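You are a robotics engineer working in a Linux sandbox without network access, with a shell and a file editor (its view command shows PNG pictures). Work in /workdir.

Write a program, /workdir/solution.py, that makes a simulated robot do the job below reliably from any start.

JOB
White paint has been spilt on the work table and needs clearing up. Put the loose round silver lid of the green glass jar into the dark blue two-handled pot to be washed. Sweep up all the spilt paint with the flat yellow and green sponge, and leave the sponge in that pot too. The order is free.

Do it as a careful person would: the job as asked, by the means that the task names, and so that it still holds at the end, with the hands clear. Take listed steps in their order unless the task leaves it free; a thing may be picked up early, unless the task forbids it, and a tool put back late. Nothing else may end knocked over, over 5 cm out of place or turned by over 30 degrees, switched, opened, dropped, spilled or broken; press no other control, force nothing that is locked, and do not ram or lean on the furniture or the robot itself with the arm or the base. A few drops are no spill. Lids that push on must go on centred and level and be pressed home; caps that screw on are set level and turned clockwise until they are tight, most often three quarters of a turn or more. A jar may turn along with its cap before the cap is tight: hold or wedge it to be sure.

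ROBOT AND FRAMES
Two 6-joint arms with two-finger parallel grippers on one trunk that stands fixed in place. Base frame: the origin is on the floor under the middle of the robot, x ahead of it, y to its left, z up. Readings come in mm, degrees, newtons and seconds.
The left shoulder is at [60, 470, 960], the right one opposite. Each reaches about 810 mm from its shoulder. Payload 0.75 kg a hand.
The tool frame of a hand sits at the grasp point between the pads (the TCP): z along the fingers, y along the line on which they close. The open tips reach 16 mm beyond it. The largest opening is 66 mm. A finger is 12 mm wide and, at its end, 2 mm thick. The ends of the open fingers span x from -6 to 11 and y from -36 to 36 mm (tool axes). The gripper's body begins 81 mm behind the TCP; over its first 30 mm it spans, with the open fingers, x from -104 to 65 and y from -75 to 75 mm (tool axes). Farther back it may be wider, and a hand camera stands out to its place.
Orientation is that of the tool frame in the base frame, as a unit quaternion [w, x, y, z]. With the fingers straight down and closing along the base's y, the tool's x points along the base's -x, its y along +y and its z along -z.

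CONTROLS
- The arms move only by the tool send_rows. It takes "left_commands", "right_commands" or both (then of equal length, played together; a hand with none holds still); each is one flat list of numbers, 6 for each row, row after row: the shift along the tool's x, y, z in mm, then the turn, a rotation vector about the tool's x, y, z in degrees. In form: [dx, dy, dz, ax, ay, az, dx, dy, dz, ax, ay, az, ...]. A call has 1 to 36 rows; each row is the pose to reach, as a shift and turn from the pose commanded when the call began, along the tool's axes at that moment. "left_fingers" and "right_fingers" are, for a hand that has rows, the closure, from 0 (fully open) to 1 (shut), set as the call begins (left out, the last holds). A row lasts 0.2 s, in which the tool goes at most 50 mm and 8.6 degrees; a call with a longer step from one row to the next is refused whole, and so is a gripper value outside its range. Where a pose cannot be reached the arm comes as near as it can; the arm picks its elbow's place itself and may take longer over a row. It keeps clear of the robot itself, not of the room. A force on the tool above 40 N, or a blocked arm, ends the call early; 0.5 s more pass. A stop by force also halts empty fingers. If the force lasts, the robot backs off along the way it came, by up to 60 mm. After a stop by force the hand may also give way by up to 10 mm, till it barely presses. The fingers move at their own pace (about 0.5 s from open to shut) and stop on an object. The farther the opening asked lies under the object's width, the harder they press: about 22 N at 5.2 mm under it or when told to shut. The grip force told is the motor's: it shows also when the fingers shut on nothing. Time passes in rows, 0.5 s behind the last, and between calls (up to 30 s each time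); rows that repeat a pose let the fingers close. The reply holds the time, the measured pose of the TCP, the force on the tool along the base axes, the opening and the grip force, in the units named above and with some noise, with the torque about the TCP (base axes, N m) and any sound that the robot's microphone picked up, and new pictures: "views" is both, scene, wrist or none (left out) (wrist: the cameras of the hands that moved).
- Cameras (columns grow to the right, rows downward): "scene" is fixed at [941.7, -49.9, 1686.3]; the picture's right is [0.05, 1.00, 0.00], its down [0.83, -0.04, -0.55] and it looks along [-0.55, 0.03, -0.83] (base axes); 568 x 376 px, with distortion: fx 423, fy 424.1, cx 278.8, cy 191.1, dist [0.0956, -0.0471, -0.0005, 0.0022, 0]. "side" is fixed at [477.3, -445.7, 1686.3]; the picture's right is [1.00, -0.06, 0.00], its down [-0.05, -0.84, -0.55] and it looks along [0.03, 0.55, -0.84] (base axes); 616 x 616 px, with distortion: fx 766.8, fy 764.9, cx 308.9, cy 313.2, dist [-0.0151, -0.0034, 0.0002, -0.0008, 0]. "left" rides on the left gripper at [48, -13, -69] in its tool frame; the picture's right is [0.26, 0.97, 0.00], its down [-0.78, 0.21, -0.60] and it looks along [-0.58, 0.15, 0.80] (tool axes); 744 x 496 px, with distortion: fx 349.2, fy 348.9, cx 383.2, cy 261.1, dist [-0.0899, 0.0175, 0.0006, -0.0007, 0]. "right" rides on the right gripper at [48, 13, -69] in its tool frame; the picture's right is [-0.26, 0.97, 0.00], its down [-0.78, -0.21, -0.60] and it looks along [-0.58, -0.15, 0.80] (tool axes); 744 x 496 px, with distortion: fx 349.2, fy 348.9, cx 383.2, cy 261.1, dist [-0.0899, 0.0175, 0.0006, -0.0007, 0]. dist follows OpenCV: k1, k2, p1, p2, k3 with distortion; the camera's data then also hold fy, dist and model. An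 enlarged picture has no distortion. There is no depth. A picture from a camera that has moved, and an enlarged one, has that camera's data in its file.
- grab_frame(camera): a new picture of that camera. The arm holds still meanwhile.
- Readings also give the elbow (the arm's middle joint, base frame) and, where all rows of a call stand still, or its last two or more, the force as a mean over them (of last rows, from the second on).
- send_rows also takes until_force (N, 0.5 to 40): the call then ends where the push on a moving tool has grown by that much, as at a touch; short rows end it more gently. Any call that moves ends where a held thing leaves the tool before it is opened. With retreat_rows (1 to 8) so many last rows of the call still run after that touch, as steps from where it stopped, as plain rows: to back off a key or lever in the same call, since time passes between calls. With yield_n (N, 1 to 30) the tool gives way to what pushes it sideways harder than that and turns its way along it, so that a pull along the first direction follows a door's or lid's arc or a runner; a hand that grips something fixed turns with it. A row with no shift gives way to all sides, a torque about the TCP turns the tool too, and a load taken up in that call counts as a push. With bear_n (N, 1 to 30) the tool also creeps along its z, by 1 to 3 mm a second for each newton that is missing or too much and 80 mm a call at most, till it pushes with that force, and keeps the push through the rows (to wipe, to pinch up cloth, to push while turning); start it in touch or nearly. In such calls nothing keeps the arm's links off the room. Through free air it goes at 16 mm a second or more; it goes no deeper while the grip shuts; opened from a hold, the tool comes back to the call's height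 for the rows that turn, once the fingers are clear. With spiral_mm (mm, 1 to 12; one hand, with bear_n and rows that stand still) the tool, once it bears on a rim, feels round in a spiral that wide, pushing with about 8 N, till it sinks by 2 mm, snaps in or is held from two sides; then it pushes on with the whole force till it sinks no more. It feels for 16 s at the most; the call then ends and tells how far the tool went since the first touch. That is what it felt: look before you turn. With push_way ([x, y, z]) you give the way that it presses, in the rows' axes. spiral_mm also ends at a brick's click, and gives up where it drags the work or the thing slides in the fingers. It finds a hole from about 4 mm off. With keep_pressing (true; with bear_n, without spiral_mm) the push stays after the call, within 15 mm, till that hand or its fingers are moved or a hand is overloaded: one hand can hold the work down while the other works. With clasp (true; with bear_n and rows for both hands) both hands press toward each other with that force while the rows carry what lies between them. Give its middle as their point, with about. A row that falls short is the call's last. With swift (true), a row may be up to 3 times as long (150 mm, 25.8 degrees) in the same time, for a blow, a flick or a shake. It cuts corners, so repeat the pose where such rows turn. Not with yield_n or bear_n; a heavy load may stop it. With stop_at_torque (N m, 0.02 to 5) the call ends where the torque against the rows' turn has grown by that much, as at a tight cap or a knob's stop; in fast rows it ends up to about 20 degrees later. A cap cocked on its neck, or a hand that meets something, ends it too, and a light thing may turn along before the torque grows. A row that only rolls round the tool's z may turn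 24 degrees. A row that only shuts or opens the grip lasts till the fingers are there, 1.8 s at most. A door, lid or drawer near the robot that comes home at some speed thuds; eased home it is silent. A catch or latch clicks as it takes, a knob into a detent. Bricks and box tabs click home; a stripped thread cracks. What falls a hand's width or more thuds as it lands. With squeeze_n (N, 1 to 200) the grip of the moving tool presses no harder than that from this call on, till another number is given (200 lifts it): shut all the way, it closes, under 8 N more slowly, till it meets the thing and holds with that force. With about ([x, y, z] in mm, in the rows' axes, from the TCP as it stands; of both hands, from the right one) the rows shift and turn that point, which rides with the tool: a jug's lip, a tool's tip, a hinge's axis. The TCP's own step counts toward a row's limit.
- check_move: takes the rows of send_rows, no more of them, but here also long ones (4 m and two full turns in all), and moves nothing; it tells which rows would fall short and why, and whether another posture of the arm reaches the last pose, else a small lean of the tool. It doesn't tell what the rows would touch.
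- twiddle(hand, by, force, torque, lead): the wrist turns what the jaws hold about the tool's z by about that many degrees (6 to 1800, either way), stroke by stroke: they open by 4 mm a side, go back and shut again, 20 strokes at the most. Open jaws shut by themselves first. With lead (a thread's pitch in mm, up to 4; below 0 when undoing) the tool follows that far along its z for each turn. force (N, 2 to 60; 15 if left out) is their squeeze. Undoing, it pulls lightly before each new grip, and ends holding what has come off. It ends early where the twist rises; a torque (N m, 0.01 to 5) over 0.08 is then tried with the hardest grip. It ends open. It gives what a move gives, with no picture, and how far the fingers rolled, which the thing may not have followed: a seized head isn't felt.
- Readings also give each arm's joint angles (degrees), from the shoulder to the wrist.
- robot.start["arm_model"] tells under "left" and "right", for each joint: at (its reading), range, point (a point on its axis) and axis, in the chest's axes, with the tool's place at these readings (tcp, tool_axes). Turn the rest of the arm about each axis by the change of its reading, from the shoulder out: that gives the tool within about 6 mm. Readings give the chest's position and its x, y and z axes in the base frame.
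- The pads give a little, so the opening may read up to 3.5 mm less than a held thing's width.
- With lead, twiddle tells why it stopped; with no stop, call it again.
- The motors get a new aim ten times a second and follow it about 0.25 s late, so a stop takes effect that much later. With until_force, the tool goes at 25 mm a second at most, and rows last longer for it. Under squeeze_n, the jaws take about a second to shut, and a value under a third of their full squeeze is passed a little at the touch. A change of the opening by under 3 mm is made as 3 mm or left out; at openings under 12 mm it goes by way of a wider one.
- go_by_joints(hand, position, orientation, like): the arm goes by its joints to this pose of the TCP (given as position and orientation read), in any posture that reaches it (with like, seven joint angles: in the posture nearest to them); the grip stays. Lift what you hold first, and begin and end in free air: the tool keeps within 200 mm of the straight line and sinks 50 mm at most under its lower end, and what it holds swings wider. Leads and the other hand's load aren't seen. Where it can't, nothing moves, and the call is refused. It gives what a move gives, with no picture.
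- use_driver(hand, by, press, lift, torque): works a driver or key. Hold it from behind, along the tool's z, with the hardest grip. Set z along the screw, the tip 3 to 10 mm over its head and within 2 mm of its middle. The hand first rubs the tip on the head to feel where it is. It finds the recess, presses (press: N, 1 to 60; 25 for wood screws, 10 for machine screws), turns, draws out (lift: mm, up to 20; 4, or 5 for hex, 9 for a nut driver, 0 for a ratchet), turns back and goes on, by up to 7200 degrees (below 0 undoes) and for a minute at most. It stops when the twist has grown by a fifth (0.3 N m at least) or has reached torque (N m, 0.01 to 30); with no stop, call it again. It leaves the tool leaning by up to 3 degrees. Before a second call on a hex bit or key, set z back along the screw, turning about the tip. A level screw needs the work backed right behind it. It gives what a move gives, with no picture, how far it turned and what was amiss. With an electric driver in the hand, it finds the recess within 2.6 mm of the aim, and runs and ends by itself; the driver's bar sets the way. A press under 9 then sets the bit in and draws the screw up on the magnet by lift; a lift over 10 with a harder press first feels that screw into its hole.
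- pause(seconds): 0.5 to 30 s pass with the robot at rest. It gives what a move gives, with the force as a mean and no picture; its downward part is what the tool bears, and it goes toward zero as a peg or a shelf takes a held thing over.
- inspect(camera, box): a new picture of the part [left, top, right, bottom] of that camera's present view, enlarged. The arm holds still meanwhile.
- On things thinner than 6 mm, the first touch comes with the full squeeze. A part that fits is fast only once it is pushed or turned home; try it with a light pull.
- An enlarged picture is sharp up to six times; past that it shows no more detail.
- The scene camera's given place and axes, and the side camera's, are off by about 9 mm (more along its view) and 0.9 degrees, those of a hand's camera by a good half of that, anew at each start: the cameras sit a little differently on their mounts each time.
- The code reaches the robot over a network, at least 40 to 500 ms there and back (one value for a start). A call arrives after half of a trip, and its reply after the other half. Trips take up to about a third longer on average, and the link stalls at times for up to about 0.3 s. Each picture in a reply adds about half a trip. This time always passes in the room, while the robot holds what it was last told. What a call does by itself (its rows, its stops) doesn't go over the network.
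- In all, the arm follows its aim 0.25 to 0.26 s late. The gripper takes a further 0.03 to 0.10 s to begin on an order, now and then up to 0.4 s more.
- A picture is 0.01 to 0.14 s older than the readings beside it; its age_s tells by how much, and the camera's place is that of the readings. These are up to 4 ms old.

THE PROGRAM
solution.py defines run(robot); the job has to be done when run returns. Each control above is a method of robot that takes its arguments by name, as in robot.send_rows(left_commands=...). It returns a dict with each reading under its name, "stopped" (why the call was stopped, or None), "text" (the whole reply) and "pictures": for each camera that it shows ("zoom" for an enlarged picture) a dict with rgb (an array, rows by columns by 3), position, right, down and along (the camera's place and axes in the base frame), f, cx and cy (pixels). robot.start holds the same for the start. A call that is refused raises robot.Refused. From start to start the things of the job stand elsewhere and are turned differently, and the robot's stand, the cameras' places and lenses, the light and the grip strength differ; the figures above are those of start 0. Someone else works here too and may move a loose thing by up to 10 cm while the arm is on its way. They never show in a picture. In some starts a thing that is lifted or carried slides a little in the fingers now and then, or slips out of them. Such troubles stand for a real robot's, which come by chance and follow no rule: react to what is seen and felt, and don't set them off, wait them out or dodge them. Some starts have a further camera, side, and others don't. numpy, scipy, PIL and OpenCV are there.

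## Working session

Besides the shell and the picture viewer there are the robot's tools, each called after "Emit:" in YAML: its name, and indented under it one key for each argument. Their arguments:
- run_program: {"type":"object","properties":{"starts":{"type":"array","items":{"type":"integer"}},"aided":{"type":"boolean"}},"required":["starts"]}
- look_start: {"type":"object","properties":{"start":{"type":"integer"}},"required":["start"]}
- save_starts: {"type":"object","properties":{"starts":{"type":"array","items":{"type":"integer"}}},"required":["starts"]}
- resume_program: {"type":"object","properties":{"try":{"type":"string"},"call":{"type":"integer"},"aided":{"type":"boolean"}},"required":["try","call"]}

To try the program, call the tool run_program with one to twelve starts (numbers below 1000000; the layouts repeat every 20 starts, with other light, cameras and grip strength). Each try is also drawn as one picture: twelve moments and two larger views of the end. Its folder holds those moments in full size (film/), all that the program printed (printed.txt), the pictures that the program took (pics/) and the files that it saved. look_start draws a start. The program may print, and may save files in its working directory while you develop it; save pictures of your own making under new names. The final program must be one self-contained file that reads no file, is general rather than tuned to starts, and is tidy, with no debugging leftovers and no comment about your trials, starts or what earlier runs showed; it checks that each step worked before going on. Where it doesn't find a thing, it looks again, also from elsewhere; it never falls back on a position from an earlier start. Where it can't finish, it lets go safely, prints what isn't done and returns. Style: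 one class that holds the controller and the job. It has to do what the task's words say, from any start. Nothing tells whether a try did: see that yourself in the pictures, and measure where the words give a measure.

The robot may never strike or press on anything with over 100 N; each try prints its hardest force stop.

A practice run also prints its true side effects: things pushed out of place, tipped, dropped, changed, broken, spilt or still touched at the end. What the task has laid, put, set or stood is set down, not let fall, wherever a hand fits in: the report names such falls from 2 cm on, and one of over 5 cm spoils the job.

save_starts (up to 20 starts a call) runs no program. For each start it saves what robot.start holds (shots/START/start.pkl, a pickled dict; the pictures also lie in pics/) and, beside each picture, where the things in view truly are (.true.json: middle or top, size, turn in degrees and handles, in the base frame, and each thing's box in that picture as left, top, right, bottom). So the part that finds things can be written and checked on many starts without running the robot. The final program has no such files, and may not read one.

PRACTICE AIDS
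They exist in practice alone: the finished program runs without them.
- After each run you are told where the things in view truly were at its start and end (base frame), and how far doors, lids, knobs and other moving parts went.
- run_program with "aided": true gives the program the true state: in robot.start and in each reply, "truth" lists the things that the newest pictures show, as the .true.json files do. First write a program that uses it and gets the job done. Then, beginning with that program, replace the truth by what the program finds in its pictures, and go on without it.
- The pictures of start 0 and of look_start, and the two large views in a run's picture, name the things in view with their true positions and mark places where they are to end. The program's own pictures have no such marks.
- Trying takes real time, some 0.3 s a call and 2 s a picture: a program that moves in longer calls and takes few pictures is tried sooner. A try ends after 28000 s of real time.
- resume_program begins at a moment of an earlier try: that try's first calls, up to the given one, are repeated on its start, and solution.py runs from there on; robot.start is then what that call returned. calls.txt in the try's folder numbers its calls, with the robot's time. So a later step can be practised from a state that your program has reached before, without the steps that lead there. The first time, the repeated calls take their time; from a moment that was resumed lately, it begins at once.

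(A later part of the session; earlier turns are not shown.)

```bash
cd /workdir; ls; ls src dev; cat mk.sh; cat src/a_head.py src/a2_const.py
```

```text
__pycache__
dev
mk.sh
mont.py
pics
runs
shots
solution.py
src
start0
view
dev:
a2.py
a3.py
a4.py
a5.py
data.py
dbg.py
e1.py
e10.py
e11.py
e2.py
e3.py
e4.py
e5.py
e6.py
e7.py
e8.py
e9.py
fing.py
kin.py
lib0.py
lib1.py
lib2.py
off.py
opt.py
opt2.py
opt3.py
opt4.py
plot.py
sp.py
sp2.py
vis0.py
x1.py

src:
a2_const.py
a_head.py
b_ctl.py
c_see.py
d_plan.py
f_lid.py
#!/bin/bash
# mk.sh extra-files... : builds solution.py
cd /workdir; cat src/a_head.py src/a2_const.py src/[b-z]_*.py "$@" > solution.py; python3 -m py_compile solution.py
"""Sweeps up the spilt paint with the sponge, then puts sponge and jar lid into the pot.

Lengths are in mm and angles in degrees. A pose is a 4 x 4 matrix in the robot's base frame.
"""
from itertools import chain, product
from types import SimpleNamespace

import cv2
import numpy as np
from scipy.ndimage import gaussian_filter1d
from scipy.optimize import differential_evolution, least_squares
from scipy.spatial.transform import Rotation

# The arms.
SHOULDER = {'left': np.array([60., 470, 960]), 'right': np.array([60., -470, 960])}
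UPPER_ARM, FOREARM, HAND_LENGTH, ELBOW_BEND = 305.94, 300., 199.75, 11.31
WRIST_REACH = 588.
OPEN = 66.
FINGERTIPS = np.array([3., 0, 16])
# Per joint: how far it gives (degrees per N m), and how far its aim must lead it either way.
GIVE = np.array([.2, .385, .22, .8, .35, 0])
LEAD_FORTH = np.array([.1, .85, .33, .08, .15, 0])
LEAD_BACK = -np.array([.1, 1.45, .42, .08, .15, 0])

# The things.
TABLE, TABLE_FRONT, WORK_BACK = 860., 535., 770.
POT_FLOOR, POT_RIM, POT_INNER, POT_OUTER = TABLE + 5, TABLE + 100, 91., 94.5
HANDLE_REACH, HANDLE_HALF_WIDTH, HANDLE_HEIGHT = 136., 34., TABLE + 88
LID_RADIUS, LID_FLAT, LID_HEIGHT = 29., 27.5, 15.
JAR_RADIUS, JAR_TOP = 34., TABLE + 108
SPONGE = np.array([47.5, 32.5, 16.])  # half of its length, width and thickness


def shift(x=0., y=0., z=0.):
    pose = np.eye(4)
    pose[:3, 3] = x, y, z
    return pose


def spin(x=0., y=0., z=0.):
    """The turn by a rotation vector."""
    pose = np.eye(4)
    pose[:3, :3] = cv2.Rodrigues(np.radians([x, y, z]))[0]
    return pose


def pointing(heading, tilt, lean=0., roll=0.):
    """A hand that points down, its fingers tilted forward by tilt and sideways by lean."""
    return spin(z=heading) @ spin(y=-tilt) @ spin(x=lean) @ np.diag([-1., 1, -1, 1]) @ spin(z=roll)


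def nudged(pose, change):
    """The pose shifted by change[:3] and turned on the spot by change[3:], in base axes."""
    return shift(*(pose[:3, 3] + change[:3])) @ spin(*change[3:]) @ shift(*-pose[:3, 3]) @ pose


def step_between(start, end):
    """Shift and rotation vector from one pose to another, in the axes of the first."""
    step = np.linalg.solve(start, end)
    return np.r_[step[:3, 3], Rotation.from_matrix(step[:3, :3]).as_rotvec(degrees=True)]


def place(pose, points):
    return points @ pose[:3, :3].T + pose[:3, 3]


def bearing(vector):
    return np.degrees(np.arctan2(vector[1], vector[0]))


def arm_frames(hand, joints):
    """The frames of the six joints, and of the tool after them."""
    waist = shift(*SHOULDER[hand]) @ spin(z=joints[0])
    upper = waist @ spin(y=joints[1] + ELBOW_BEND)
    elbow = upper @ shift(z=UPPER_ARM) @ spin(y=joints[2] - ELBOW_BEND)
    forearm = elbow @ shift(z=FOREARM) @ spin(z=joints[3])
    wrist = forearm @ spin(y=joints[4])
    flange = wrist @ spin(z=joints[5])
    return waist, upper, elbow, forearm, wrist, flange, flange @ shift(z=HAND_LENGTH)


def to_wrist(hand, pose):
    return pose[:3, 3] - HAND_LENGTH * pose[:3, 2] - SHOULDER[hand]


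def overreach(hand, pose):
    return max(0., np.linalg.norm(to_wrist(hand, pose)) - WRIST_REACH)


def arm_joints(hand, pose):
    """The joint angles for a tool pose, with the elbow up."""
    wrist = to_wrist(hand, pose)
    span = min(np.linalg.norm(wrist), UPPER_ARM + FOREARM - 1e-6)
    slope = np.arctan2(np.hypot(*wrist[:2]), wrist[2])
    excess = UPPER_ARM ** 2 - FOREARM ** 2
    upper = np.degrees(slope - np.arccos((span ** 2 + excess) / (2 * UPPER_ARM * span)))
    fore = np.degrees(slope + np.arccos((span ** 2 - excess) / (2 * FOREARM * span)))
    rest = (spin(z=bearing(wrist)) @ spin(y=fore))[:3, :3].T @ pose[:3, :3]
    return np.array([bearing(wrist), upper - ELBOW_BEND, fore - upper + ELBOW_BEND, bearing(rest[:, 2]),
                     np.degrees(np.arccos(np.clip(rest[2, 2], -1, 1))), bearing(rest[2, :2] * [-1, 1])])


def rounded(length, width, radius, z, count=5):
    """Points round a level rectangle with round corners, given by its half sides."""
    points = []
    for quarter, signs in enumerate(((1, 1), (-1, 1), (-1, -1), (1, -1))):
        angles = np.radians(90 * quarter + np.linspace(0, 90, count))
        corner = np.multiply(signs, (length - radius, width - radius))
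        points.append(np.c_[corner + radius * np.c_[np.cos(angles), np.sin(angles)], np.full(count, z)])
    return np.vstack(points)


def circle(radius, z=0.):
    return rounded(radius, radius, radius, z, 13)


def wire_frame(*sections):
    """Points along the edges of a body with rectangular sections (z, x0, x1, y0, y1)."""
    rings = [np.array([[x0, y0, z], [x1, y0, z], [x1, y1, z], [x0, y1, z]], float)
             for z, x0, x1, y0, y1 in sections]
    edges = [edge for ring in rings for edge in zip(ring, np.roll(ring, 1, 0))]
    edges += [edge for rings_pair in zip(rings, rings[1:]) for edge in zip(*rings_pair)]
    return np.vstack([np.linspace(a, b, int(np.linalg.norm(a - b) / 5) + 2) for a, b in edges])


def hand_shape(hand, opening=OPEN):
    """Points on a hand's fingers and body, in its tool frame."""
    finger = FINGER + [0, opening / 2, 0]
    points = np.vstack([finger, finger * [1, -1, 1], LEFT_HAND_BODY])
    return points if hand == 'left' else points * [1, -1, 1]


def finger_edges():
    """Points on the open fingers' outline as their camera sees it, and the outline's directions there."""
    points, directions = [], []
    for side in (1, -1):
        mirror = np.array([1., side, 1])
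        for corner, way, length, sense in (((7.6, 35, 16), (.2, .43, -1), 20, -1),
                                           ((7.6, 32.93, 16), (-1, 0, 0), 8, 1),
                                           ((-2.15, 32.93, 16), (-.356, .098, -1), 28, 1)):
            for distance in np.linspace(2, length, 8):
                points.append((corner + distance * np.array(way)) * mirror)
                directions.append(way * mirror * side * sense)
    return np.array(points), np.array(directions)


def project(view, points):
    """The pixels of points given in the camera's own frame."""
    flat = points[..., :2] / np.maximum(points[..., 2:], 1.)
    x, y = flat[..., 0], flat[..., 1]
    r2 = np.minimum(x * x + y * y, 2.)
    k1, k2, p1, p2, k3 = view.distortion
    gain = 1 + r2 * (k1 + r2 * (k2 + r2 * k3))
    return view.centre + view.focus * np.stack([x * gain + 2 * p1 * x * y + p2 * (r2 + 2 * x * x),
                                                y * gain + p1 * (r2 + 2 * y * y) + 2 * p2 * x * y], -1)


def sample(image, pixels):
    """The image's values at a table of pixels, NaN outside it."""
    return cv2.remap(image, pixels.astype(np.float32), None, cv2.INTER_LINEAR,
                     borderMode=cv2.BORDER_CONSTANT, borderValue=(np.nan,) * 4)


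def steepest_fall(image, pixels, normals, reach):
    """Where near each pixel the image falls most steeply along the normal, and how steeply."""
    offsets = np.arange(-reach - 2, reach + 2.01, .5)
    profiles = sample(image, pixels[:, None] + normals[:, None] * offsets[:, None])
    falls = -2 * np.nan_to_num(gaussian_filter1d(profiles, 1.5, axis=1, order=1, mode='nearest'))
    best = np.argmax(falls[:, 3:-3], 1) + 3
    before, peak, after = (falls[np.arange(len(best)), best + k] for k in (-1, 0, 1))
    between = np.clip((before - after) / np.minimum(before - 2 * peak + after, -1e-9), -1, 1)
    return pixels + normals * (offsets[best] + between / 4)[:, None], peak


def silhouette(points, pixels):
    """Evenly spread points on the outline of a convex body, with outward normals in the picture."""
    starts = cv2.convexHull(pixels.astype(np.float32), returnPoints=False)[:, 0]
    ends = np.roll(starts, -1)
    sides = pixels[ends] - pixels[starts]
    lengths = np.linalg.norm(sides, axis=1)
    passed = np.r_[0, np.cumsum(lengths)]
    marks = (np.arange(120) + .5) / 120 * passed[-1]
    k = np.searchsorted(passed, marks) - 1
    shares = ((marks - passed[k]) / lengths[k])[:, None]
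    return (points[starts[k]] * (1 - shares) + points[ends[k]] * shares,
            sides[k][:, ::-1] * [1, -1] / lengths[k, None])


def ramp(values, zero, one):
    return np.clip((values - zero) / (one - zero), 0, 1)


def mean_over(image, stencil):
    """The mean of the known values under a stencil at each place; NaN where most are unknown."""
    kernel = stencil.astype(np.float32) / stencil.sum()
    total, known = (cv2.filter2D(part.astype(np.float32), -1, kernel, borderType=cv2.BORDER_CONSTANT)
                    for part in (np.nan_to_num(image), np.isfinite(image)))
    return total / np.where(known > .45, known, np.nan)


FINGER = wire_frame((16, -2, 8, 0, 2), (-30, -19, 22, 4, 25), (-50, -27, 28, 6, 28),
                    (-58, -21, 21, 7, 28), (-80, -21, 21, 7, 28))
LEFT_HAND_BODY = np.vstack([  # the rail, the camera and its stalk, the box opposite, the wrist
    wire_frame((-80, -21, 21, -76, 76), (-105, -21, 21, -76, 76)),
    wire_frame((-68, 46, 66, -26, -4), (-90, 46, 66, -26, -4)),
    wire_frame((-84, 21, 46, -16, -2), (-92, 21, 46, -16, -2)),
    wire_frame((-91, -98, -92, -23, 23), (-110, -105, -52, -23, 23), (-135, -72, -24, -23, 23)),
    wire_frame((-105, -24, 24, -21, 21), (-200, -28, 28, -28, 28))])
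SPONGE_PAD = np.vstack([rounded(47.5, 32.2, 8, 9), rounded(47.5, 32.2, 8, 14.7), rounded(46.2, 30.9, 6.7, 16)])
SPONGE_BODY = np.vstack([SPONGE_PAD, rounded(47.2, 32.6, 9.2, 9), rounded(47.2, 32.6, 9.2, -15)])
CELL = 2.
GRID = np.dstack(np.mgrid[TABLE_FRONT - 35:WORK_BACK + 50:CELL, -560:560:CELL])
STENCIL = np.dstack(np.mgrid[-110:111:CELL, -110:111:CELL])
```

```bash
cd /workdir; cat src/b_ctl.py src/c_see.py
```

```text
class PaintCleaner:
    """The arms' controller, the cameras' eyes and the job.

    A step that fails raises RuntimeError with the reason.
    """

    def __init__(self, robot):
        self.robot = robot
        self.reading = robot.start
        # Per hand: what its readings are off by (as for nudged), and its camera in the tool frame.
        self.bias = {hand: np.zeros(6) for hand in SHOULDER}
        self.stated_mount = {
            hand: np.linalg.solve(self.read_pose(hand), self.stated_camera(robot.start['pictures'][hand]))
            for hand in SHOULDER}
        self.mount = dict(self.stated_mount)
        self.finger_pictures = {hand: [] for hand in SHOULDER}
        self.holding = {hand: None for hand in SHOULDER}
        self.pot = None
        self.jar = None

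    # ---- Moving

    def read_pose(self, hand):
        pose = shift(*self.reading[hand + '_position'])
        w, x, y, z = self.reading[hand + '_orientation']
        pose[:3, :3] = Rotation.from_quat([x, y, z, w]).as_matrix()
        return pose

    def pose(self, hand):
        """Where the hand truly is, as far as the pictures have shown."""
        return nudged(self.read_pose(hand), self.bias[hand])

    def strain(self, hand, joints):
        """How far each joint's aim lies from its reading, reckoned from the load on the motors."""
        *frames, _ = arm_frames(hand, joints)
        force = np.array(self.reading[hand + '_wrist_force'])
        wrist = frames[-1][:3, 3]
        torques = [frame[:3, axis] @ (np.cross(wrist - frame[:3, 3], force) / 1000
                                      + self.reading[hand + '_torque'])
                   for frame, axis in zip(frames, (2, 1, 1, 2, 1, 2))]
        return -GIVE * torques

    def rows_along(self, hand, poses):
        """One row for each of these poses, with each joint's aim leading it through its friction."""
        settled = arm_joints(hand, self.read_pose(hand))
        strain = self.strain(hand, settled)
        commanded = arm_frames(hand, settled + strain)[-1]
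        lead = np.clip(strain, LEAD_BACK, LEAD_FORTH)
        track = [settled] + [arm_joints(hand, nudged(pose, -self.bias[hand])) for pose in poses]
        rows = []
        for joints, ahead in zip(track, track[1:] + track[-1:]):
            moving = np.abs(ahead - settled) > .1
            lead = np.where(moving, np.where(ahead > settled, LEAD_FORTH, LEAD_BACK), lead)
            settled = np.where(moving, ahead, settled)
            rows.append(step_between(commanded, arm_frames(hand, joints + lead)[-1]))
        return rows

    def send(self, hand, rows, closure=None, **options):
        """Plays rows, and tells whether they ran to their end."""
        options[hand + '_commands'] = np.ravel(rows).astype(float).tolist()
        if closure is not None:
            options[hand + '_fingers'] = float(closure)
        self.reading = self.robot.send_rows(**options)
        stopped = self.reading['stopped']
        if stopped and 'left the tool' not in stopped:
            raise RuntimeError(stopped)
        return not stopped

    def move(self, hand, *goals, pace=22.):
        """Goes through the goals in straight lines, at pace mm a row, and minds what the hand holds."""
        poses = [self.pose(hand)]
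        for goal in goals:
            start, step = poses[-1], step_between(poses[-1], goal)
            count = int(max(np.linalg.norm(step[:3]) / pace, np.linalg.norm(step[3:]) / min(5, pace / 2))) + 1
            poses += [start @ shift(*part[:3]) @ spin(*part[3:])
                      for part in np.linspace(0, step, count + 1)[1:]]
        poses = poses[1:]
        for _ in range(len(poses) + 5):
            batch = poses[:30]
            rows = self.rows_along(hand, batch)
            began = self.pose(hand)
            complete = self.send(hand, rows + rows[-1:] * 2)
            self.check_hold(hand)
            if complete:
                poses = poses[len(batch):]
            else:
                gaps = [np.linalg.norm(step_between(self.pose(hand), pose)) for pose in [began] + batch]
                poses = poses[min(np.argmin(np.round(np.array(gaps) / pace)), len(poses) - 1):]
            if not poses:
                return
        raise RuntimeError(f'the {hand} arm keeps stopping')

    def move_by(self, hand, x=0., y=0., z=0., pace=22.):
        self.move(hand, shift(x, y, z) @ self.pose(hand), pace=pace)

    def set_fingers(self, hand, opening):
        for _ in range(3):
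            if self.send(hand, np.zeros((4, 6)), 1 - opening / OPEN):
                return

    def grips_something(self, hand):
        return self.reading[hand + '_grip_width'] > 3 and self.reading[hand + '_finger_force'] > 1.5

    def check_hold(self, hand):
        if self.holding[hand] and not self.grips_something(hand):
            thing, self.holding[hand] = self.holding[hand], None
            raise RuntimeError(f'the {thing} slipped out of the {hand} hand')

    def let_go(self, hand, opening=OPEN):
        self.holding[hand] = None
        self.set_fingers(hand, opening)

    # ---- Seeing

    @staticmethod
    def stated_camera(picture):
        camera = shift(*picture['position'])
        axes = np.array([picture['right'], picture['down'], picture['along']]).T
        camera[:3, :3] = Rotation.from_matrix(axes).as_matrix()
        return camera

    def make_view(self, picture, hand=None):
        """A picture with its camera's data and maps (0 to 1) of the colours that the things have."""
        rgb = cv2.GaussianBlur(picture['rgb'].astype(np.float32), (0, 0), .7)
        view = SimpleNamespace(
            hand=hand, rgb=rgb, anchor=self.read_pose(hand) if hand else self.stated_camera(picture),
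            focus=np.array([picture['f'], picture.get('fy', picture['f'])]),
            centre=np.array([picture['cx'], picture['cy']]), distortion=picture.get('dist', np.zeros(5)))
        blind = np.zeros(rgb.shape[:2], np.float32)
        if hand:
            finger = FINGER[FINGER[:, 2] > -60] + [0, self.reading[hand + '_grip_width'] / 2, 0]
            for points in (finger, finger * [1, -1, 1]):
                hull = cv2.convexHull(project(view, place(np.linalg.inv(self.mount[hand]), points)).astype(np.int32))
                cv2.fillConvexPoly(blind, hull, np.nan)
                cv2.polylines(blind, [hull], True, np.nan, 9)
        red, green, blue = np.moveaxis(rgb + 10, 2, 0) + blind
        coolness = np.log(blue / red)
        table_red, table_cool = (self.from_above(view, image, TABLE) for image in (red, coolness))
        wooden = (table_cool < -.1) & (table_cool > -.8) & (table_red > 90)
        exposed = wooden & (table_red < 260)
        wood_cool = np.median(table_cool[exposed]) if exposed.sum() > 50 else -.35
        wood_red = np.median(table_red[wooden]) if wooden.sum() > 50 else 220.
        view.blue = blue
        view.green = ramp((green - np.maximum(red, blue)) / green, -.05, .2)
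        view.vivid = ramp((green - blue) / green, .3, .55)
        grey = ramp(coolness - wood_cool, .03, .23) * ramp(coolness, .4, .2) * ramp(view.green, .75, .35)
        view.white = grey * ramp(red / wood_red, .35, .6)
        view.silver = grey * ramp(red / wood_red, .2, .35) * ramp(red, 262, 250)
        return view

    def look(self, hand):
        self.send(hand, np.zeros((1, 6)), views='wrist')
        self.check_hold(hand)
        return self.make_view(self.reading['pictures'][hand], hand)

    def fixed_views(self):
        for camera in ('scene', 'side'):
            if camera in self.robot.start['pictures']:
                yield self.make_view(self.robot.grab_frame(camera=camera)['pictures'][camera])

    def camera(self, view, bias=None):
        if not view.hand:
            return view.anchor
        return nudged(view.anchor, self.bias[view.hand] if bias is None else bias) @ self.mount[view.hand]

    def pixels(self, view, points, bias=None):
        return project(view, place(np.linalg.inv(self.camera(view, bias)), points))

    def from_above(self, view, image, height):
        """The image as a map of the work area at that height, with cells as in GRID."""
        return sample(image, self.pixels(view, np.dstack([GRID, np.full(GRID.shape[:2], height)])))

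    def calibrate(self, view):
        """Finds how a hand's camera sits on its mount, from the outline of the open fingers."""
        self.finger_pictures[view.hand].append(view.rgb.mean(2))
        darkness = -np.max(self.finger_pictures[view.hand], 0)
        stated = self.stated_mount[view.hand]
        points, directions = finger_edges()

        def seen(change, points):
            return project(view, place(np.linalg.inv(nudged(stated, change)), points))

        def normals(change):
            along = seen(change, points + .1 * directions) - seen(change, points)
            return along[:, ::-1] * [-1, 1] / np.linalg.norm(along, axis=1)[:, None]

        shifts = np.mgrid[-18:18.1:1.2, -18:18.1:1.2, -20:20.1:2].reshape(3, -1).T
        change = np.zeros(6)
        outlines, across = seen(change, points - shifts[:, None]), 4 * normals(change)
        smooth = cv2.GaussianBlur(np.maximum(darkness, -130), (0, 0), 2)
        contrast = np.nan_to_num(sample(smooth, outlines - across) - sample(smooth, outlines + across))
        change[:3] = shifts[np.argmax(contrast.mean(1))]
        for reach in (8, 4, 2):
            outward = normals(change)
            edges, strength = steepest_fall(darkness, seen(change, points), outward, reach)
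            change = least_squares(
                lambda c: np.r_[((seen(c, points) - edges) * outward).sum(1) * (strength > 8) / .4,
                                c[:3] / 6, c[3:] / .35], change, loss='soft_l1').x
        self.mount[view.hand] = nudged(stated, change)

    def fit(self, view, pose, outlines, doubt, bias_doubt=0., reach=30):
        """Lays a thing's outlines on the edges in a view.

        Each outline is a convex body, a map that is high inside it, and a test for its usable points.
        The doubts say how far the pose and the hand's bias may be off. Returns the pose, the bias and
        the share of the outlines that lies on edges.
        """
        bias = self.bias.get(view.hand, np.zeros(6))
        scale = np.r_[doubt, bias_doubt * np.array([0, 0, 3, 1, 1, 0])]
        free = np.flatnonzero(scale)

        def state(guess):
            change = np.zeros(12)
            change[free] = guess * scale[free]
            return nudged(pose, change[:6]), bias + change[6:]

        def seen(guess, points):
            thing, hand_bias = state(guess)
            return self.pixels(view, place(thing, points), hand_bias)

        guess = np.zeros(len(free))
        for width in [reach] + [width for width in (30, 20, 12, 6, 3, 2) if width <= reach]:
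            found, sought = [], 0
            for body, image, usable in outlines:
                points, normals = silhouette(body, seen(guess, body))
                edges, strength = steepest_fall(image, seen(guess, points), normals, width)
                wanted = usable(points) if usable else np.ones(len(points), bool)
                in_sight = np.isfinite(sample(image, seen(guess, points)[None])[0])
                sought += max(np.sum(wanted & in_sight), .4 * wanted.sum())
                found.append(np.c_[points, normals, edges][wanted & (strength > .07)])
            points, normals, edges = np.split(np.vstack(found), [3, 5], axis=1)

            def misses(guess):
                return ((seen(guess, points) - edges) * normals).sum(1) / 1.5

            guess = least_squares(lambda g: np.r_[misses(g), g], guess, f_scale=max(1., width / 10),
                                  loss='soft_l1' if width > 20 else 'cauchy').x
        return *state(guess), np.sum(np.abs(misses(guess)) < 1) / max(sought, 1)

    def best_match(self, image, shapes, allowed):
        """The place and number of the shape that best covers a patch of a map, and how well (0 to 1).

        A shape is a function that tells how far points lie outside it.
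        """
        best = (None, None, 0.)
        for number, outside in enumerate(shapes):
            distance = outside(STENCIL)
            score = mean_over(image, distance < -4) - mean_over(image, (distance > 4) & (distance < 14))
            score = np.where(allowed, np.nan_to_num(score), 0)
            cell = np.unravel_index(np.argmax(score), score.shape)
            if score[cell] > best[2]:
                best = (GRID[cell], number, score[cell])
        return best

    def spot_disc(self, view, image, radius, height, allowed):
        """Roughly where a level disc of that map's colour lies, or None."""
        centre, _, score = self.best_match(self.from_above(view, image, height),
                                           [lambda points: np.linalg.norm(points, axis=-1) - radius], allowed)
        return shift(*centre, height) if score > .35 else None

    def from_pot(self):
        return np.linalg.norm(GRID - self.pot[:2, 3], axis=-1)

    def spot_pot(self, view):
        return self.spot_disc(view, view.white, POT_INNER, POT_RIM, np.abs(GRID[..., 1]) < 300)

    def turned_to_handles(self, view, pot):
        """The pot's pose with its x axis along its handles, which show as thin dark bars."""
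        bars = np.array([[[side * reach, across, HANDLE_HEIGHT - POT_RIM] for side in (1, -1)
                          for across in np.linspace(-26, 26, 12)] for reach in HANDLE_REACH - 4 + np.r_[-9, 0, 9]])
        poses = [shift(*pot[:3, 3]) @ spin(z=heading) for heading in range(-90, 90, 2)]
        inner, bar, outer = np.log(np.stack([sample(view.blue, self.pixels(view, place(pose, bars)))
                                             for pose in poses], 1))
        return poses[np.argmax(np.nan_to_num(np.maximum(np.minimum(inner, outer) - bar, 0)).sum(1))]

    def spot_lid(self, view):
        allowed = (self.from_pot() > POT_OUTER + 15) & (GRID[..., 1] > self.pot[1, 3] - 60)
        return self.spot_disc(view, view.silver, LID_FLAT, TABLE + LID_HEIGHT, allowed & (GRID[..., 0] < WORK_BACK))

    def spot_sponge(self, view):
        headings = np.arange(-50, 130, 10)
        shapes = [lambda points, heading=heading: (np.abs(points @ spin(z=heading)[:2, :2]) - SPONGE[:2]).max(-1)
                  for heading in headings]
        centre, number, score = self.best_match(
            self.from_above(view, view.green, TABLE + 2 * SPONGE[2]), shapes,
            (GRID[..., 0] < WORK_BACK) & (GRID[..., 1] < self.pot[1, 3] + 60))
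        return shift(*centre, TABLE + SPONGE[2]) @ spin(z=headings[number]) if score > .45 else None

    def fit_pot(self, view, pot, doubt=25., bias_doubt=1., reach=40):
        return self.fit(view, pot, [(circle(POT_INNER), view.white, None)], [doubt, doubt, 0, 0, 0, 0],
                        bias_doubt, reach)

    def fit_lid(self, view, lid, doubt=20., bias_doubt=1., reach=30):
        return self.fit(view, lid, [(circle(LID_FLAT), view.silver, None)], [doubt, doubt, 0, 0, 0, 0],
                        bias_doubt, reach)

    def fit_sponge(self, view, sponge, doubt=20., bias_doubt=1., reach=30):
        outlines = [(SPONGE_PAD, view.green, None), (SPONGE_BODY, view.vivid, lambda points: points[:, 2] < 9.01)]
        return self.fit(view, sponge, outlines, [doubt, doubt, 0, 0, 0, doubt / 2], bias_doubt, reach)
```

```bash
cd /workdir; cat src/d_plan.py src/f_lid.py dev/dbg.py dev/x1.py
```

```text
    # ---- Planning

    def clearance(self, points):
        """How far points stay from the pot with its handles, and from the jar; below 0 inside them."""
        x, y, z = place(np.linalg.inv(self.pot), points).T
        bodies = [(np.hypot(x, y) - POT_OUTER, z),
                  (np.abs(x) - HANDLE_REACH, np.abs(y) - HANDLE_HALF_WIDTH - np.abs(x) / 8,
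                   np.abs(points[:, 2] - HANDLE_HEIGHT) - 5)]
        if self.jar is not None:
            bodies.append((np.linalg.norm(points[:, :2] - self.jar, axis=1) - JAR_RADIUS - 10,
                           points[:, 2] - JAR_TOP))
        return min((np.linalg.norm(np.maximum(excess, 0), axis=0) + np.minimum(np.max(excess, 0), 0)).min()
                   for excess in bodies)

    def awkwardness(self, hand, poses, room=12.):
        """How many mm these poses lack in reach, and in room round the open hand."""
        shape = hand_shape(hand)
        points = np.vstack([place(pose, shape) for pose in poses])
        body = points[np.tile(shape[:, 2] < -20, len(poses))]
        return (3 * max(overreach(hand, pose) for pose in poses) + max(0, room - self.clearance(points))
                + max(0, TABLE + room - body[:, 2].min()))

    def vantage(self, hand, target, distance):
        """A pose from which the hand's camera has the target in the clear part of its picture."""
        heading = bearing(target - SHOULDER[hand])
        poses = [shift(*target) @ pointing(heading, slant) @ shift(z=-distance) @ spin(y=16)
                 @ shift(*-self.mount[hand][:3, 3]) for slant in range(24, 76, 2)]
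        return min(poses, key=lambda pose: self.awkwardness(hand, [pose], 25.))

    def travel(self, hand, goal):
        """Goes to a pose in free air, over the pot and the jar where they are in the way."""
        start = self.pose(hand)
        shape = hand_shape(hand)
        if self.holding[hand]:
            shape = np.vstack([shape, FINGERTIPS + circle(55.), FINGERTIPS + circle(45., 70.)])
        step = step_between(start, goal)
        line = [start @ shift(*part[:3]) @ spin(*part[3:]) for part in np.linspace(0, step, 12)]
        gaps = [self.clearance(place(pose, shape)) for pose in line]
        if min(gaps) >= min(15, gaps[0] - 1, gaps[-1] - 1):
            return self.move(hand, goal)
        height = JAR_TOP + 20 - min(place(pose, shape)[:, 2].min() - pose[2, 3] for pose in line)
        return self.move(hand, *[shift(z=max(0, height - pose[2, 3])) @ pose for pose in (start, goal)], goal)

    # ---- Finding

    def look_at(self, hand, target, distance):
        self.travel(hand, self.vantage(hand, np.array(target), distance))
        view = self.look(hand)
        if len(self.finger_pictures[hand]) < 3 and self.reading[hand + '_grip_width'] > OPEN - 1:
            self.calibrate(view)
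            view = self.make_view(self.reading['pictures'][hand], hand)
        return view

    def sightings(self, hand, spot, targets):
        """Rough places of a thing, looked for from one viewpoint after another."""
        views = chain((self.look_at(hand, target, 300.) for target in targets), self.fixed_views())
        return (rough for rough in map(spot, views) if rough is not None)

    def settle_on(self, view, spot, fit, **doubts):
        """A thing's exact pose in a view, or None. A good fit also corrects the hand's bias."""
        rough = spot(view)
        if rough is None:
            return None
        pose, bias, share = fit(view, rough, **doubts)
        if share < .6:
            return None
        self.bias[view.hand] = bias
        return pose

    def find_pot(self, hand):
        guesses = chain([self.pot] * (self.pot is not None), map(self.spot_pot, self.fixed_views()))
        for rough in (guess for guess in guesses if guess is not None):
            self.pot = rough
            for distance in (230., 280.):
                pot = self.settle_on(self.look_at(hand, rough[:3, 3], distance), self.spot_pot, self.fit_pot,
                                     bias_doubt=2.)
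                if pot is not None:
                    self.pot = pot
                    return
        raise RuntimeError('the pot is not to be seen')

    def beside_pot(self, side):
        """Places to look at on one side of the pot (1 for left, -1 for right)."""
        return [(x, self.pot[1, 3] + side * away, TABLE) for x, away in ((620, 190), (640, 290), (690, 170))]

    # ---- The lid

    def pick_lid(self, hand):
        for rough in self.sightings(hand, self.spot_lid, self.beside_pot(1)):
            lid = self.settle_on(self.look_at(hand, rough[:3, 3], 190.), self.spot_lid, self.fit_lid)
            if lid is not None:
                break
        else:
            raise RuntimeError('the lid is not to be seen')
        heading = bearing(lid[:3, 3] - SHOULDER[hand])

        def grasp(turn, tilt, back=0.):
            return (lid @ shift(z=back / 2 - LID_HEIGHT / 2) @ pointing(heading + turn, tilt)
                    @ shift(-3, 0, -12.5 - back))

        way = min(product(range(-60, 61, 10), range(5, 46, 5)), key=lambda way: (
            self.awkwardness(hand, [grasp(*way, back) for back in (0, 35)])
            + abs(way[0]) / 30 + abs(way[1] - self.PICK) / 10))
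        self.travel(hand, grasp(*way, 35))
        lid = self.settle_on(self.look(hand), self.spot_lid, self.fit_lid, bias_doubt=.7)
        if lid is None or np.linalg.norm(step_between(self.pose(hand), grasp(*way, 35))[:3]) > 15:
            raise RuntimeError('the lid is not where it was')
        self.move(hand, grasp(*way, 20), grasp(*way), pace=8.)
        if abs(self.pose(hand)[2, 3] - grasp(*way)[2, 3]) > 2:
            self.move(hand, grasp(*way), pace=4.)
        held = np.linalg.solve(self.pose(hand), lid)
        self.set_fingers(hand, 0.)
        if abs(self.reading[hand + '_grip_width'] - 2 * LID_RADIUS) > 6:
            raise RuntimeError('the fingers missed the lid')
        self.holding[hand] = 'lid'
        self.move_by(hand, z=30, pace=10.)
        return shift(y=-held[1, 3]) @ held


# ======== dev harness
import pickle as _pk, time as _tm
np.set_printoptions(suppress=True, precision=1, linewidth=220)
_T=open('dbg.txt','w'); _LOG=[]; _N=[0]
def say(*a): print(*a,file=_T,flush=True)
def _wrap(name):
    def deco(f):
        orig=getattr(PaintCleaner,name); setattr(PaintCleaner,name,lambda s,*a,**k: f(orig,s,*a,**k))
    return deco
def _desc(T): return np.r_[T[:3,3],Rotation.from_matrix(T[:3,:3]).as_rotvec(degrees=True)]
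def _hd(T): return np.r_[T[:3,3],Rotation.from_matrix(T[:3,:3]@np.diag([-1,1,-1.])).as_euler('ZYX',degrees=True)*[1,-1,1]]
@_wrap('move')
def _(o,s,h,*g,**k):
    try: return o(s,h,*g,**k)
    finally:
        p=s.pose(h); r=s.reading
        say('%5.0f'%r['time'],h[0],'to',_hd(g[-1]).round(),'e',p[:3,3]-g[-1][:3,3],'%.1f'%np.linalg.norm(step_between(p,g[-1])[3:]),'Fz',r[h+'_wrist_force'][2],'w',r[h+'_grip_width'],r[h+'_finger_force'])
@_wrap('send')
def _(o,s,h,rows,closure=None,**k):
    try: return o(s,h,rows,closure,**k)
    finally:
        r=s.reading; extra=[l[:110] for l in r['text'].split('\n') if not l.startswith(('left_','right_','chest','time','truth')) and 'allow a turn' not in l and 'picture' not in l and len(l)<400 and l.strip()]
        if closure is not None or extra: say('%5.0f'%r['time'],h[0],'send',closure if closure is None else round(66*(1-closure)),'w',r[h+'_grip_width'],r[h+'_finger_force'],*extra[:2])
@_wrap('make_view')
def _(o,s,pic,hand=None):
    v=o(s,pic,hand)
    if not _LOG or _LOG[-1]['pic'] is not pic:
        _LOG.append(dict(pic=pic,hand=hand,reading={k:x for k,x in s.reading.items() if k!='pictures'}))
    _LOG[-1].update(bias={h:b.copy() for h,b in s.bias.items()},mount=dict(s.mount),pot=s.pot,holding=dict(s.holding))
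    v.n=len(_LOG)-1; v.img=np.ascontiguousarray(pic['rgb'][:,:,::-1]); cv2.imwrite('v%02d.jpg'%v.n,v.img); return v
@_wrap('fit')
def _(o,s,v,pose,outl,*a,**k):
    P,b,q=o(s,v,pose,outl,*a,**k); say('      fit v%02d'%v.n,_desc(P),'d',P[:3,3]-pose[:3,3],'bias',b[2:5],'q %.2f'%q)
    for body,_,us in outl:
        pts,_=silhouette(body,s.pixels(v,place(P,body),b))
        if us: pts=pts[us(pts)]
        for x in s.pixels(v,place(P,pts),b): cv2.circle(v.img,tuple(np.round(x).astype(int).tolist()),1,(0,0,255),-1)
    cv2.imwrite('v%02d.jpg'%v.n,v.img); return P,b,q
@_wrap('best_match')
def _(o,s,*a,**k):
    r=o(s,*a,**k); say('      match',r[0],r[1],'%.2f'%r[2]); return r
_run=run
def run(robot):
    try: _run(robot)
    finally: _pk.dump(_LOG,open('log.pkl','wb'))
def run(robot):
    c=PaintCleaner(robot); h='left'
    k=int(robot.start['pictures']['scene']['f'])
    c.PICK,z,t=[(5,950,58),(40,950,42),(5,965,58),(40,965,42)][{421:0,400:1,498:2,483:3}.get(k,0)]
    c.find_pot(h); held=c.pick_lid(h)
    az=bearing(c.pot[:3,3]-SHOULDER[h])
    G=shift(*c.pot[:2,3],z)@spin(z=az)@shift(-15 if t<50 else 28)@pointing(0,t)
    c.travel(h,shift(z=1010-z)@G); c.move(h,G,pace=8.); c.look(h)
    T=[t for t in c.reading['truth'] if t['name']=='jar lid'][0]
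    L=c.pose(h)@held; print('pick',c.PICK,'tilt',t,'lid centre z',place(L,np.array([0,0,-7.5]))[2].round(),'lowest',place(L,circle(29,-15))[:,2].min().round(),T['centre'],T['foot_top_z'],T['tilt'])
    c.let_go(h); c.look(h); c.move_by(h,z=60)
```

```bash
cd /workdir; cat dev/e10.py; echo -----; cat dev/opt4.py; echo ----; cat dev/off.py; cat mont.py
```

```text
def run(robot):
    c=C(robot); T={t['name']:t for t in robot.start['truth']}
    co=np.array(T['sponge']['corners'])[:,:2]; e=[co[1]-co[0],co[2]-co[1]]; e=max(e,key=np.linalg.norm)
    sp=np.r_[co.mean(0),np.degrees(np.arctan(e[1]/e[0]))]
    h='right'
    paint=np.array([605,T['jar lid']['centre'][1]-430,860.])
    def zoom(tag):
        for cam in ('scene','side'):
            pic=robot.start['pictures'][cam]; q=proj(lens(pic),(paint+np.array([[a,b,0] for a in (-75,75) for b in (-90,110)])-pic['position'])@axes(pic))
            H,W=pic['rgb'].shape[:2]; box=np.clip(np.r_[q.min(0),q.max(0)],0,[W,H,W,H])
            try: c.log.append((tag+cam,robot.inspect(camera=cam,box=[int(x) for x in box]),0,0))
            except robot.Refused as e: c.say(e)
    zoom('z0')
    c.go(h,[470,-200,1120],tool(10,15)); v=c.look(h,'survey'); c.calibrate(v)
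    sp,_=c.fit_sponge(v,sp,[20,20,10,3,3,8],(40,30,20,10,5,3,2))
    def at(up,side=0,back=0,lean=0):
        Ro=turn([0,0,sp[2]]); R=Ro@turn([lean,0,0])@tool(0,t)
        return np.r_[sp[:2],892+up]+Ro@[-5-back,side-32.5,0]-R@[3,-33,16],R
    for t in range(20,60,2):
        if max(reach(h,*at(k,0,0,l)) for k in (-20,30) for l in (0,14))<590: break
    def tips():
        p,R=c.pose(h); Ro=turn([0,0,sp[2]])
        return np.array([Ro.T@(p+R@[3,33*s,16]-[*sp[:2],892])-[0,32.5*s,0] for s in (-1,1)]).ravel()
    c.go(h,*at(70,0,50)); v=c.look(h,'far'); c.calibrate(v); sp,_=c.fit_sponge(v,sp,[20,20,10,1,1,3])
    c.go(h,*at(25,-5,10,14)); v=c.look(h,'mid'); sp,t0=c.fit_sponge(v,sp,[20,20,10,.5,.5,2]); 
    c.go(h,*at(-7,-5,0,14),step=8); v=c.look(h,'one'); sp,t0=c.fit_sponge(v,sp,[5,5,3,.1,.1,.5])
    c.go(h,*at(-7,3,0,14),step=4); v=c.look(h,'push'); sp,t0=c.fit_sponge(v,sp,[5,5,3,.1,.1,.3])
    c.path(h,[at(-7,k*.5,0,14-k*3.5) for k in (1,2,3,4)],step=8); v=c.look(h,'both'); sp,t0=c.fit_sponge(v,sp,[5,5,3,.1,.1,.3])
    c.go(h,*at(-21),step=5); v=c.look(h,'down'); sp,t0=c.fit_sponge(v,sp,[5,5,3,.1,.1,.3])
    print(tips())
    c.grip(h,1-42/66); c.grip(h,1-42/66)
    p,R=c.pose(h); rel=np.r_[sp[:2],860]-p; P=paint-rel
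    c.shift(h,UP*30,step=10); away=P+[-60,-260,60]
    c.go(h,away,R); zoom('z1')
    for k in range(4):
        d=(-3,-3,-8,-8)[k]; x=(0,0,-15,15)[k]
        c.go(h,P+[x,60,30],R); c.go(h,P+[x,60,d],R,step=10)
        c.path(h,[(P+[x,-60,d],R)]+([(P+[x,60,d],R),(P+[x,-60,d],R)] if k else []),'wipe',step=12); c.look(h,'wiped%d'%k)
        c.path(h,[(P+[x,-60,30],R),(away,R)]); zoom('z%d'%(k+2))
    print(c.last[h+'_grip_width'],c.last[h+'_finger_force'])
    c.save()
-----
import sys; sys.argv=['']; exec(open('dev/opt.py').read().split("if __name__")[0])
BOX=np.vstack([ring(47.5,32.5,8,z,3) for z in (-16,16)])
def held(al,gx,gy,flip):
    z=np.array([-np.cos(np.radians(al)),-np.sin(np.radians(al)),0]); y=np.array([0,0,flip*1.]); G=np.c_[np.cross(y,z),y,z]
    return (BOX-[gx,gy,0])@G+[3,0,16]
def best(D,name,S,w,rad,rolls,lean=(0,1),M=4,RM=588,rest=871):
    az=np.radians(-34); pot=SH['left'][:2]+D*np.array([np.cos(az),np.sin(az)]); H=hand(w)
    def z(x):
        R=tool(*x[2:]); xy=pot+(Rz(az)@[x[0],x[1],0])[:2]; return np.r_[xy,max(lowest(H@R.T+[*xy,0],pot,M),864-(S@R[2]).min())],R
    def f(x):
        p,R=z(x); Q=S@R.T+p
        return Q[:,2].mean()+8*max(0,np.linalg.norm(p-R[:,2]*L3-SH['left'])-RM)+8*max(0,np.hypot(*(Q[:,:2]-pot).T).max()-80)+max(0,abs(ik('left',p,R)[5])-170)+300*max(0,lean[0]-abs(R[2,1]),abs(R[2,1])-lean[1])
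    r=differential_evolution(f,[rad,(-50,50),(-80,10),(5,70),(-40,40),rolls],seed=1,popsize=18,maxiter=130,tol=1e-6,polish=False)
    x=r.x; p,R=z(x); Q=S@R.T+p
    print(D,name,'c %.0f fall %.0f gap %.0f lean %.0f'%(r.fun,r.fun-rest,Q[:,2].min()-864,np.degrees(np.arcsin(R[2,1]))),'tcp',x[:2].round(),'z %.0f'%p[2],x[2:].round(),'c',(Rz(az).T@np.r_[Q.mean(0)[:2]-pot,0])[:2].round(),'q5 %.0f'%ik('left',p,R)[5],flush=True)
LID=np.array([[3,0,12.]])

LID=circle=np.c_[ring(29,29,29,0,4)[:,:2],np.zeros(16)]@turn([0,35,0]).T*0+[3,0,12.]
if sys.stdin.read().strip()=='lid':
  for D in (660,680,705):
   for M in (4,8):
    best(D,'M%d in'%M,LID,62,(0,48),(-30,30),M=M); best(D,'M%d flip'%M,LID,62,(-60,48),(150,210),M=M)
else:
  for D in (660,680,705):
    for al,gx in ((55,28),(55,5)):
      best(D,'stand0 %d %d'%(al,gx),held(al,gx,15,-1),42,(-60,40),(-40,40),(0,.1),rest=896.5,M=6)
      best(D,'standF %d %d'%(al,gx),held(al,gx,15,1),42,(-60,40),(140,220),(0,.1),rest=896.5,M=6)
----
import sys,time; sys.path.insert(0,'/workdir/dev')
from data import *
exec(''.join(open('/workdir/src/'+f).read() for f in ('a_head.py','a2_const.py','b_ctl.py','c_see.py')))
def mk(s):
    st=pickle.load(open('/workdir/shots/%d/start.pkl'%(s%20),'rb')); return PaintCleaner(SimpleNamespace(start=st)),st
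def view(c,d,h,tag):
    pic,last,tr=d[h,tag]; c.reading=last; return c.make_view(pic,h)
def gray(m): return cv2.cvtColor(np.nan_to_num(m*255,nan=90).astype('uint8'),cv2.COLOR_GRAY2BGR)
import sys, cv2, numpy as np
def mont(files, out, cols=4, w=None, labels=None):
    ims=[cv2.imread(f) if isinstance(f,str) else f for f in files]
    if w: ims=[cv2.resize(i,(w,int(i.shape[0]*w/i.shape[1])),interpolation=cv2.INTER_AREA if w<i.shape[1] else cv2.INTER_CUBIC) for i in ims]
    H=max(i.shape[0] for i in ims); W=max(i.shape[1] for i in ims)
    rows=(len(ims)+cols-1)//cols
    M=np.zeros((rows*H,cols*W,3),np.uint8)
    for k,i in enumerate(ims):
        r,c=divmod(k,cols); M[r*H:r*H+i.shape[0],c*W:c*W+i.shape[1]]=i
        if labels: cv2.putText(M,str(labels[k]),(c*W+4,r*H+18),cv2.FONT_HERSHEY_SIMPLEX,0.6,(0,0,255),2)
    cv2.imwrite(out,M)
if __name__=='__main__':
    mont(sys.argv[4:],sys.argv[1],int(sys.argv[2]),int(sys.argv[3]) or None,labels=[f.split('/')[-1] for f in sys.argv[4:]])
```

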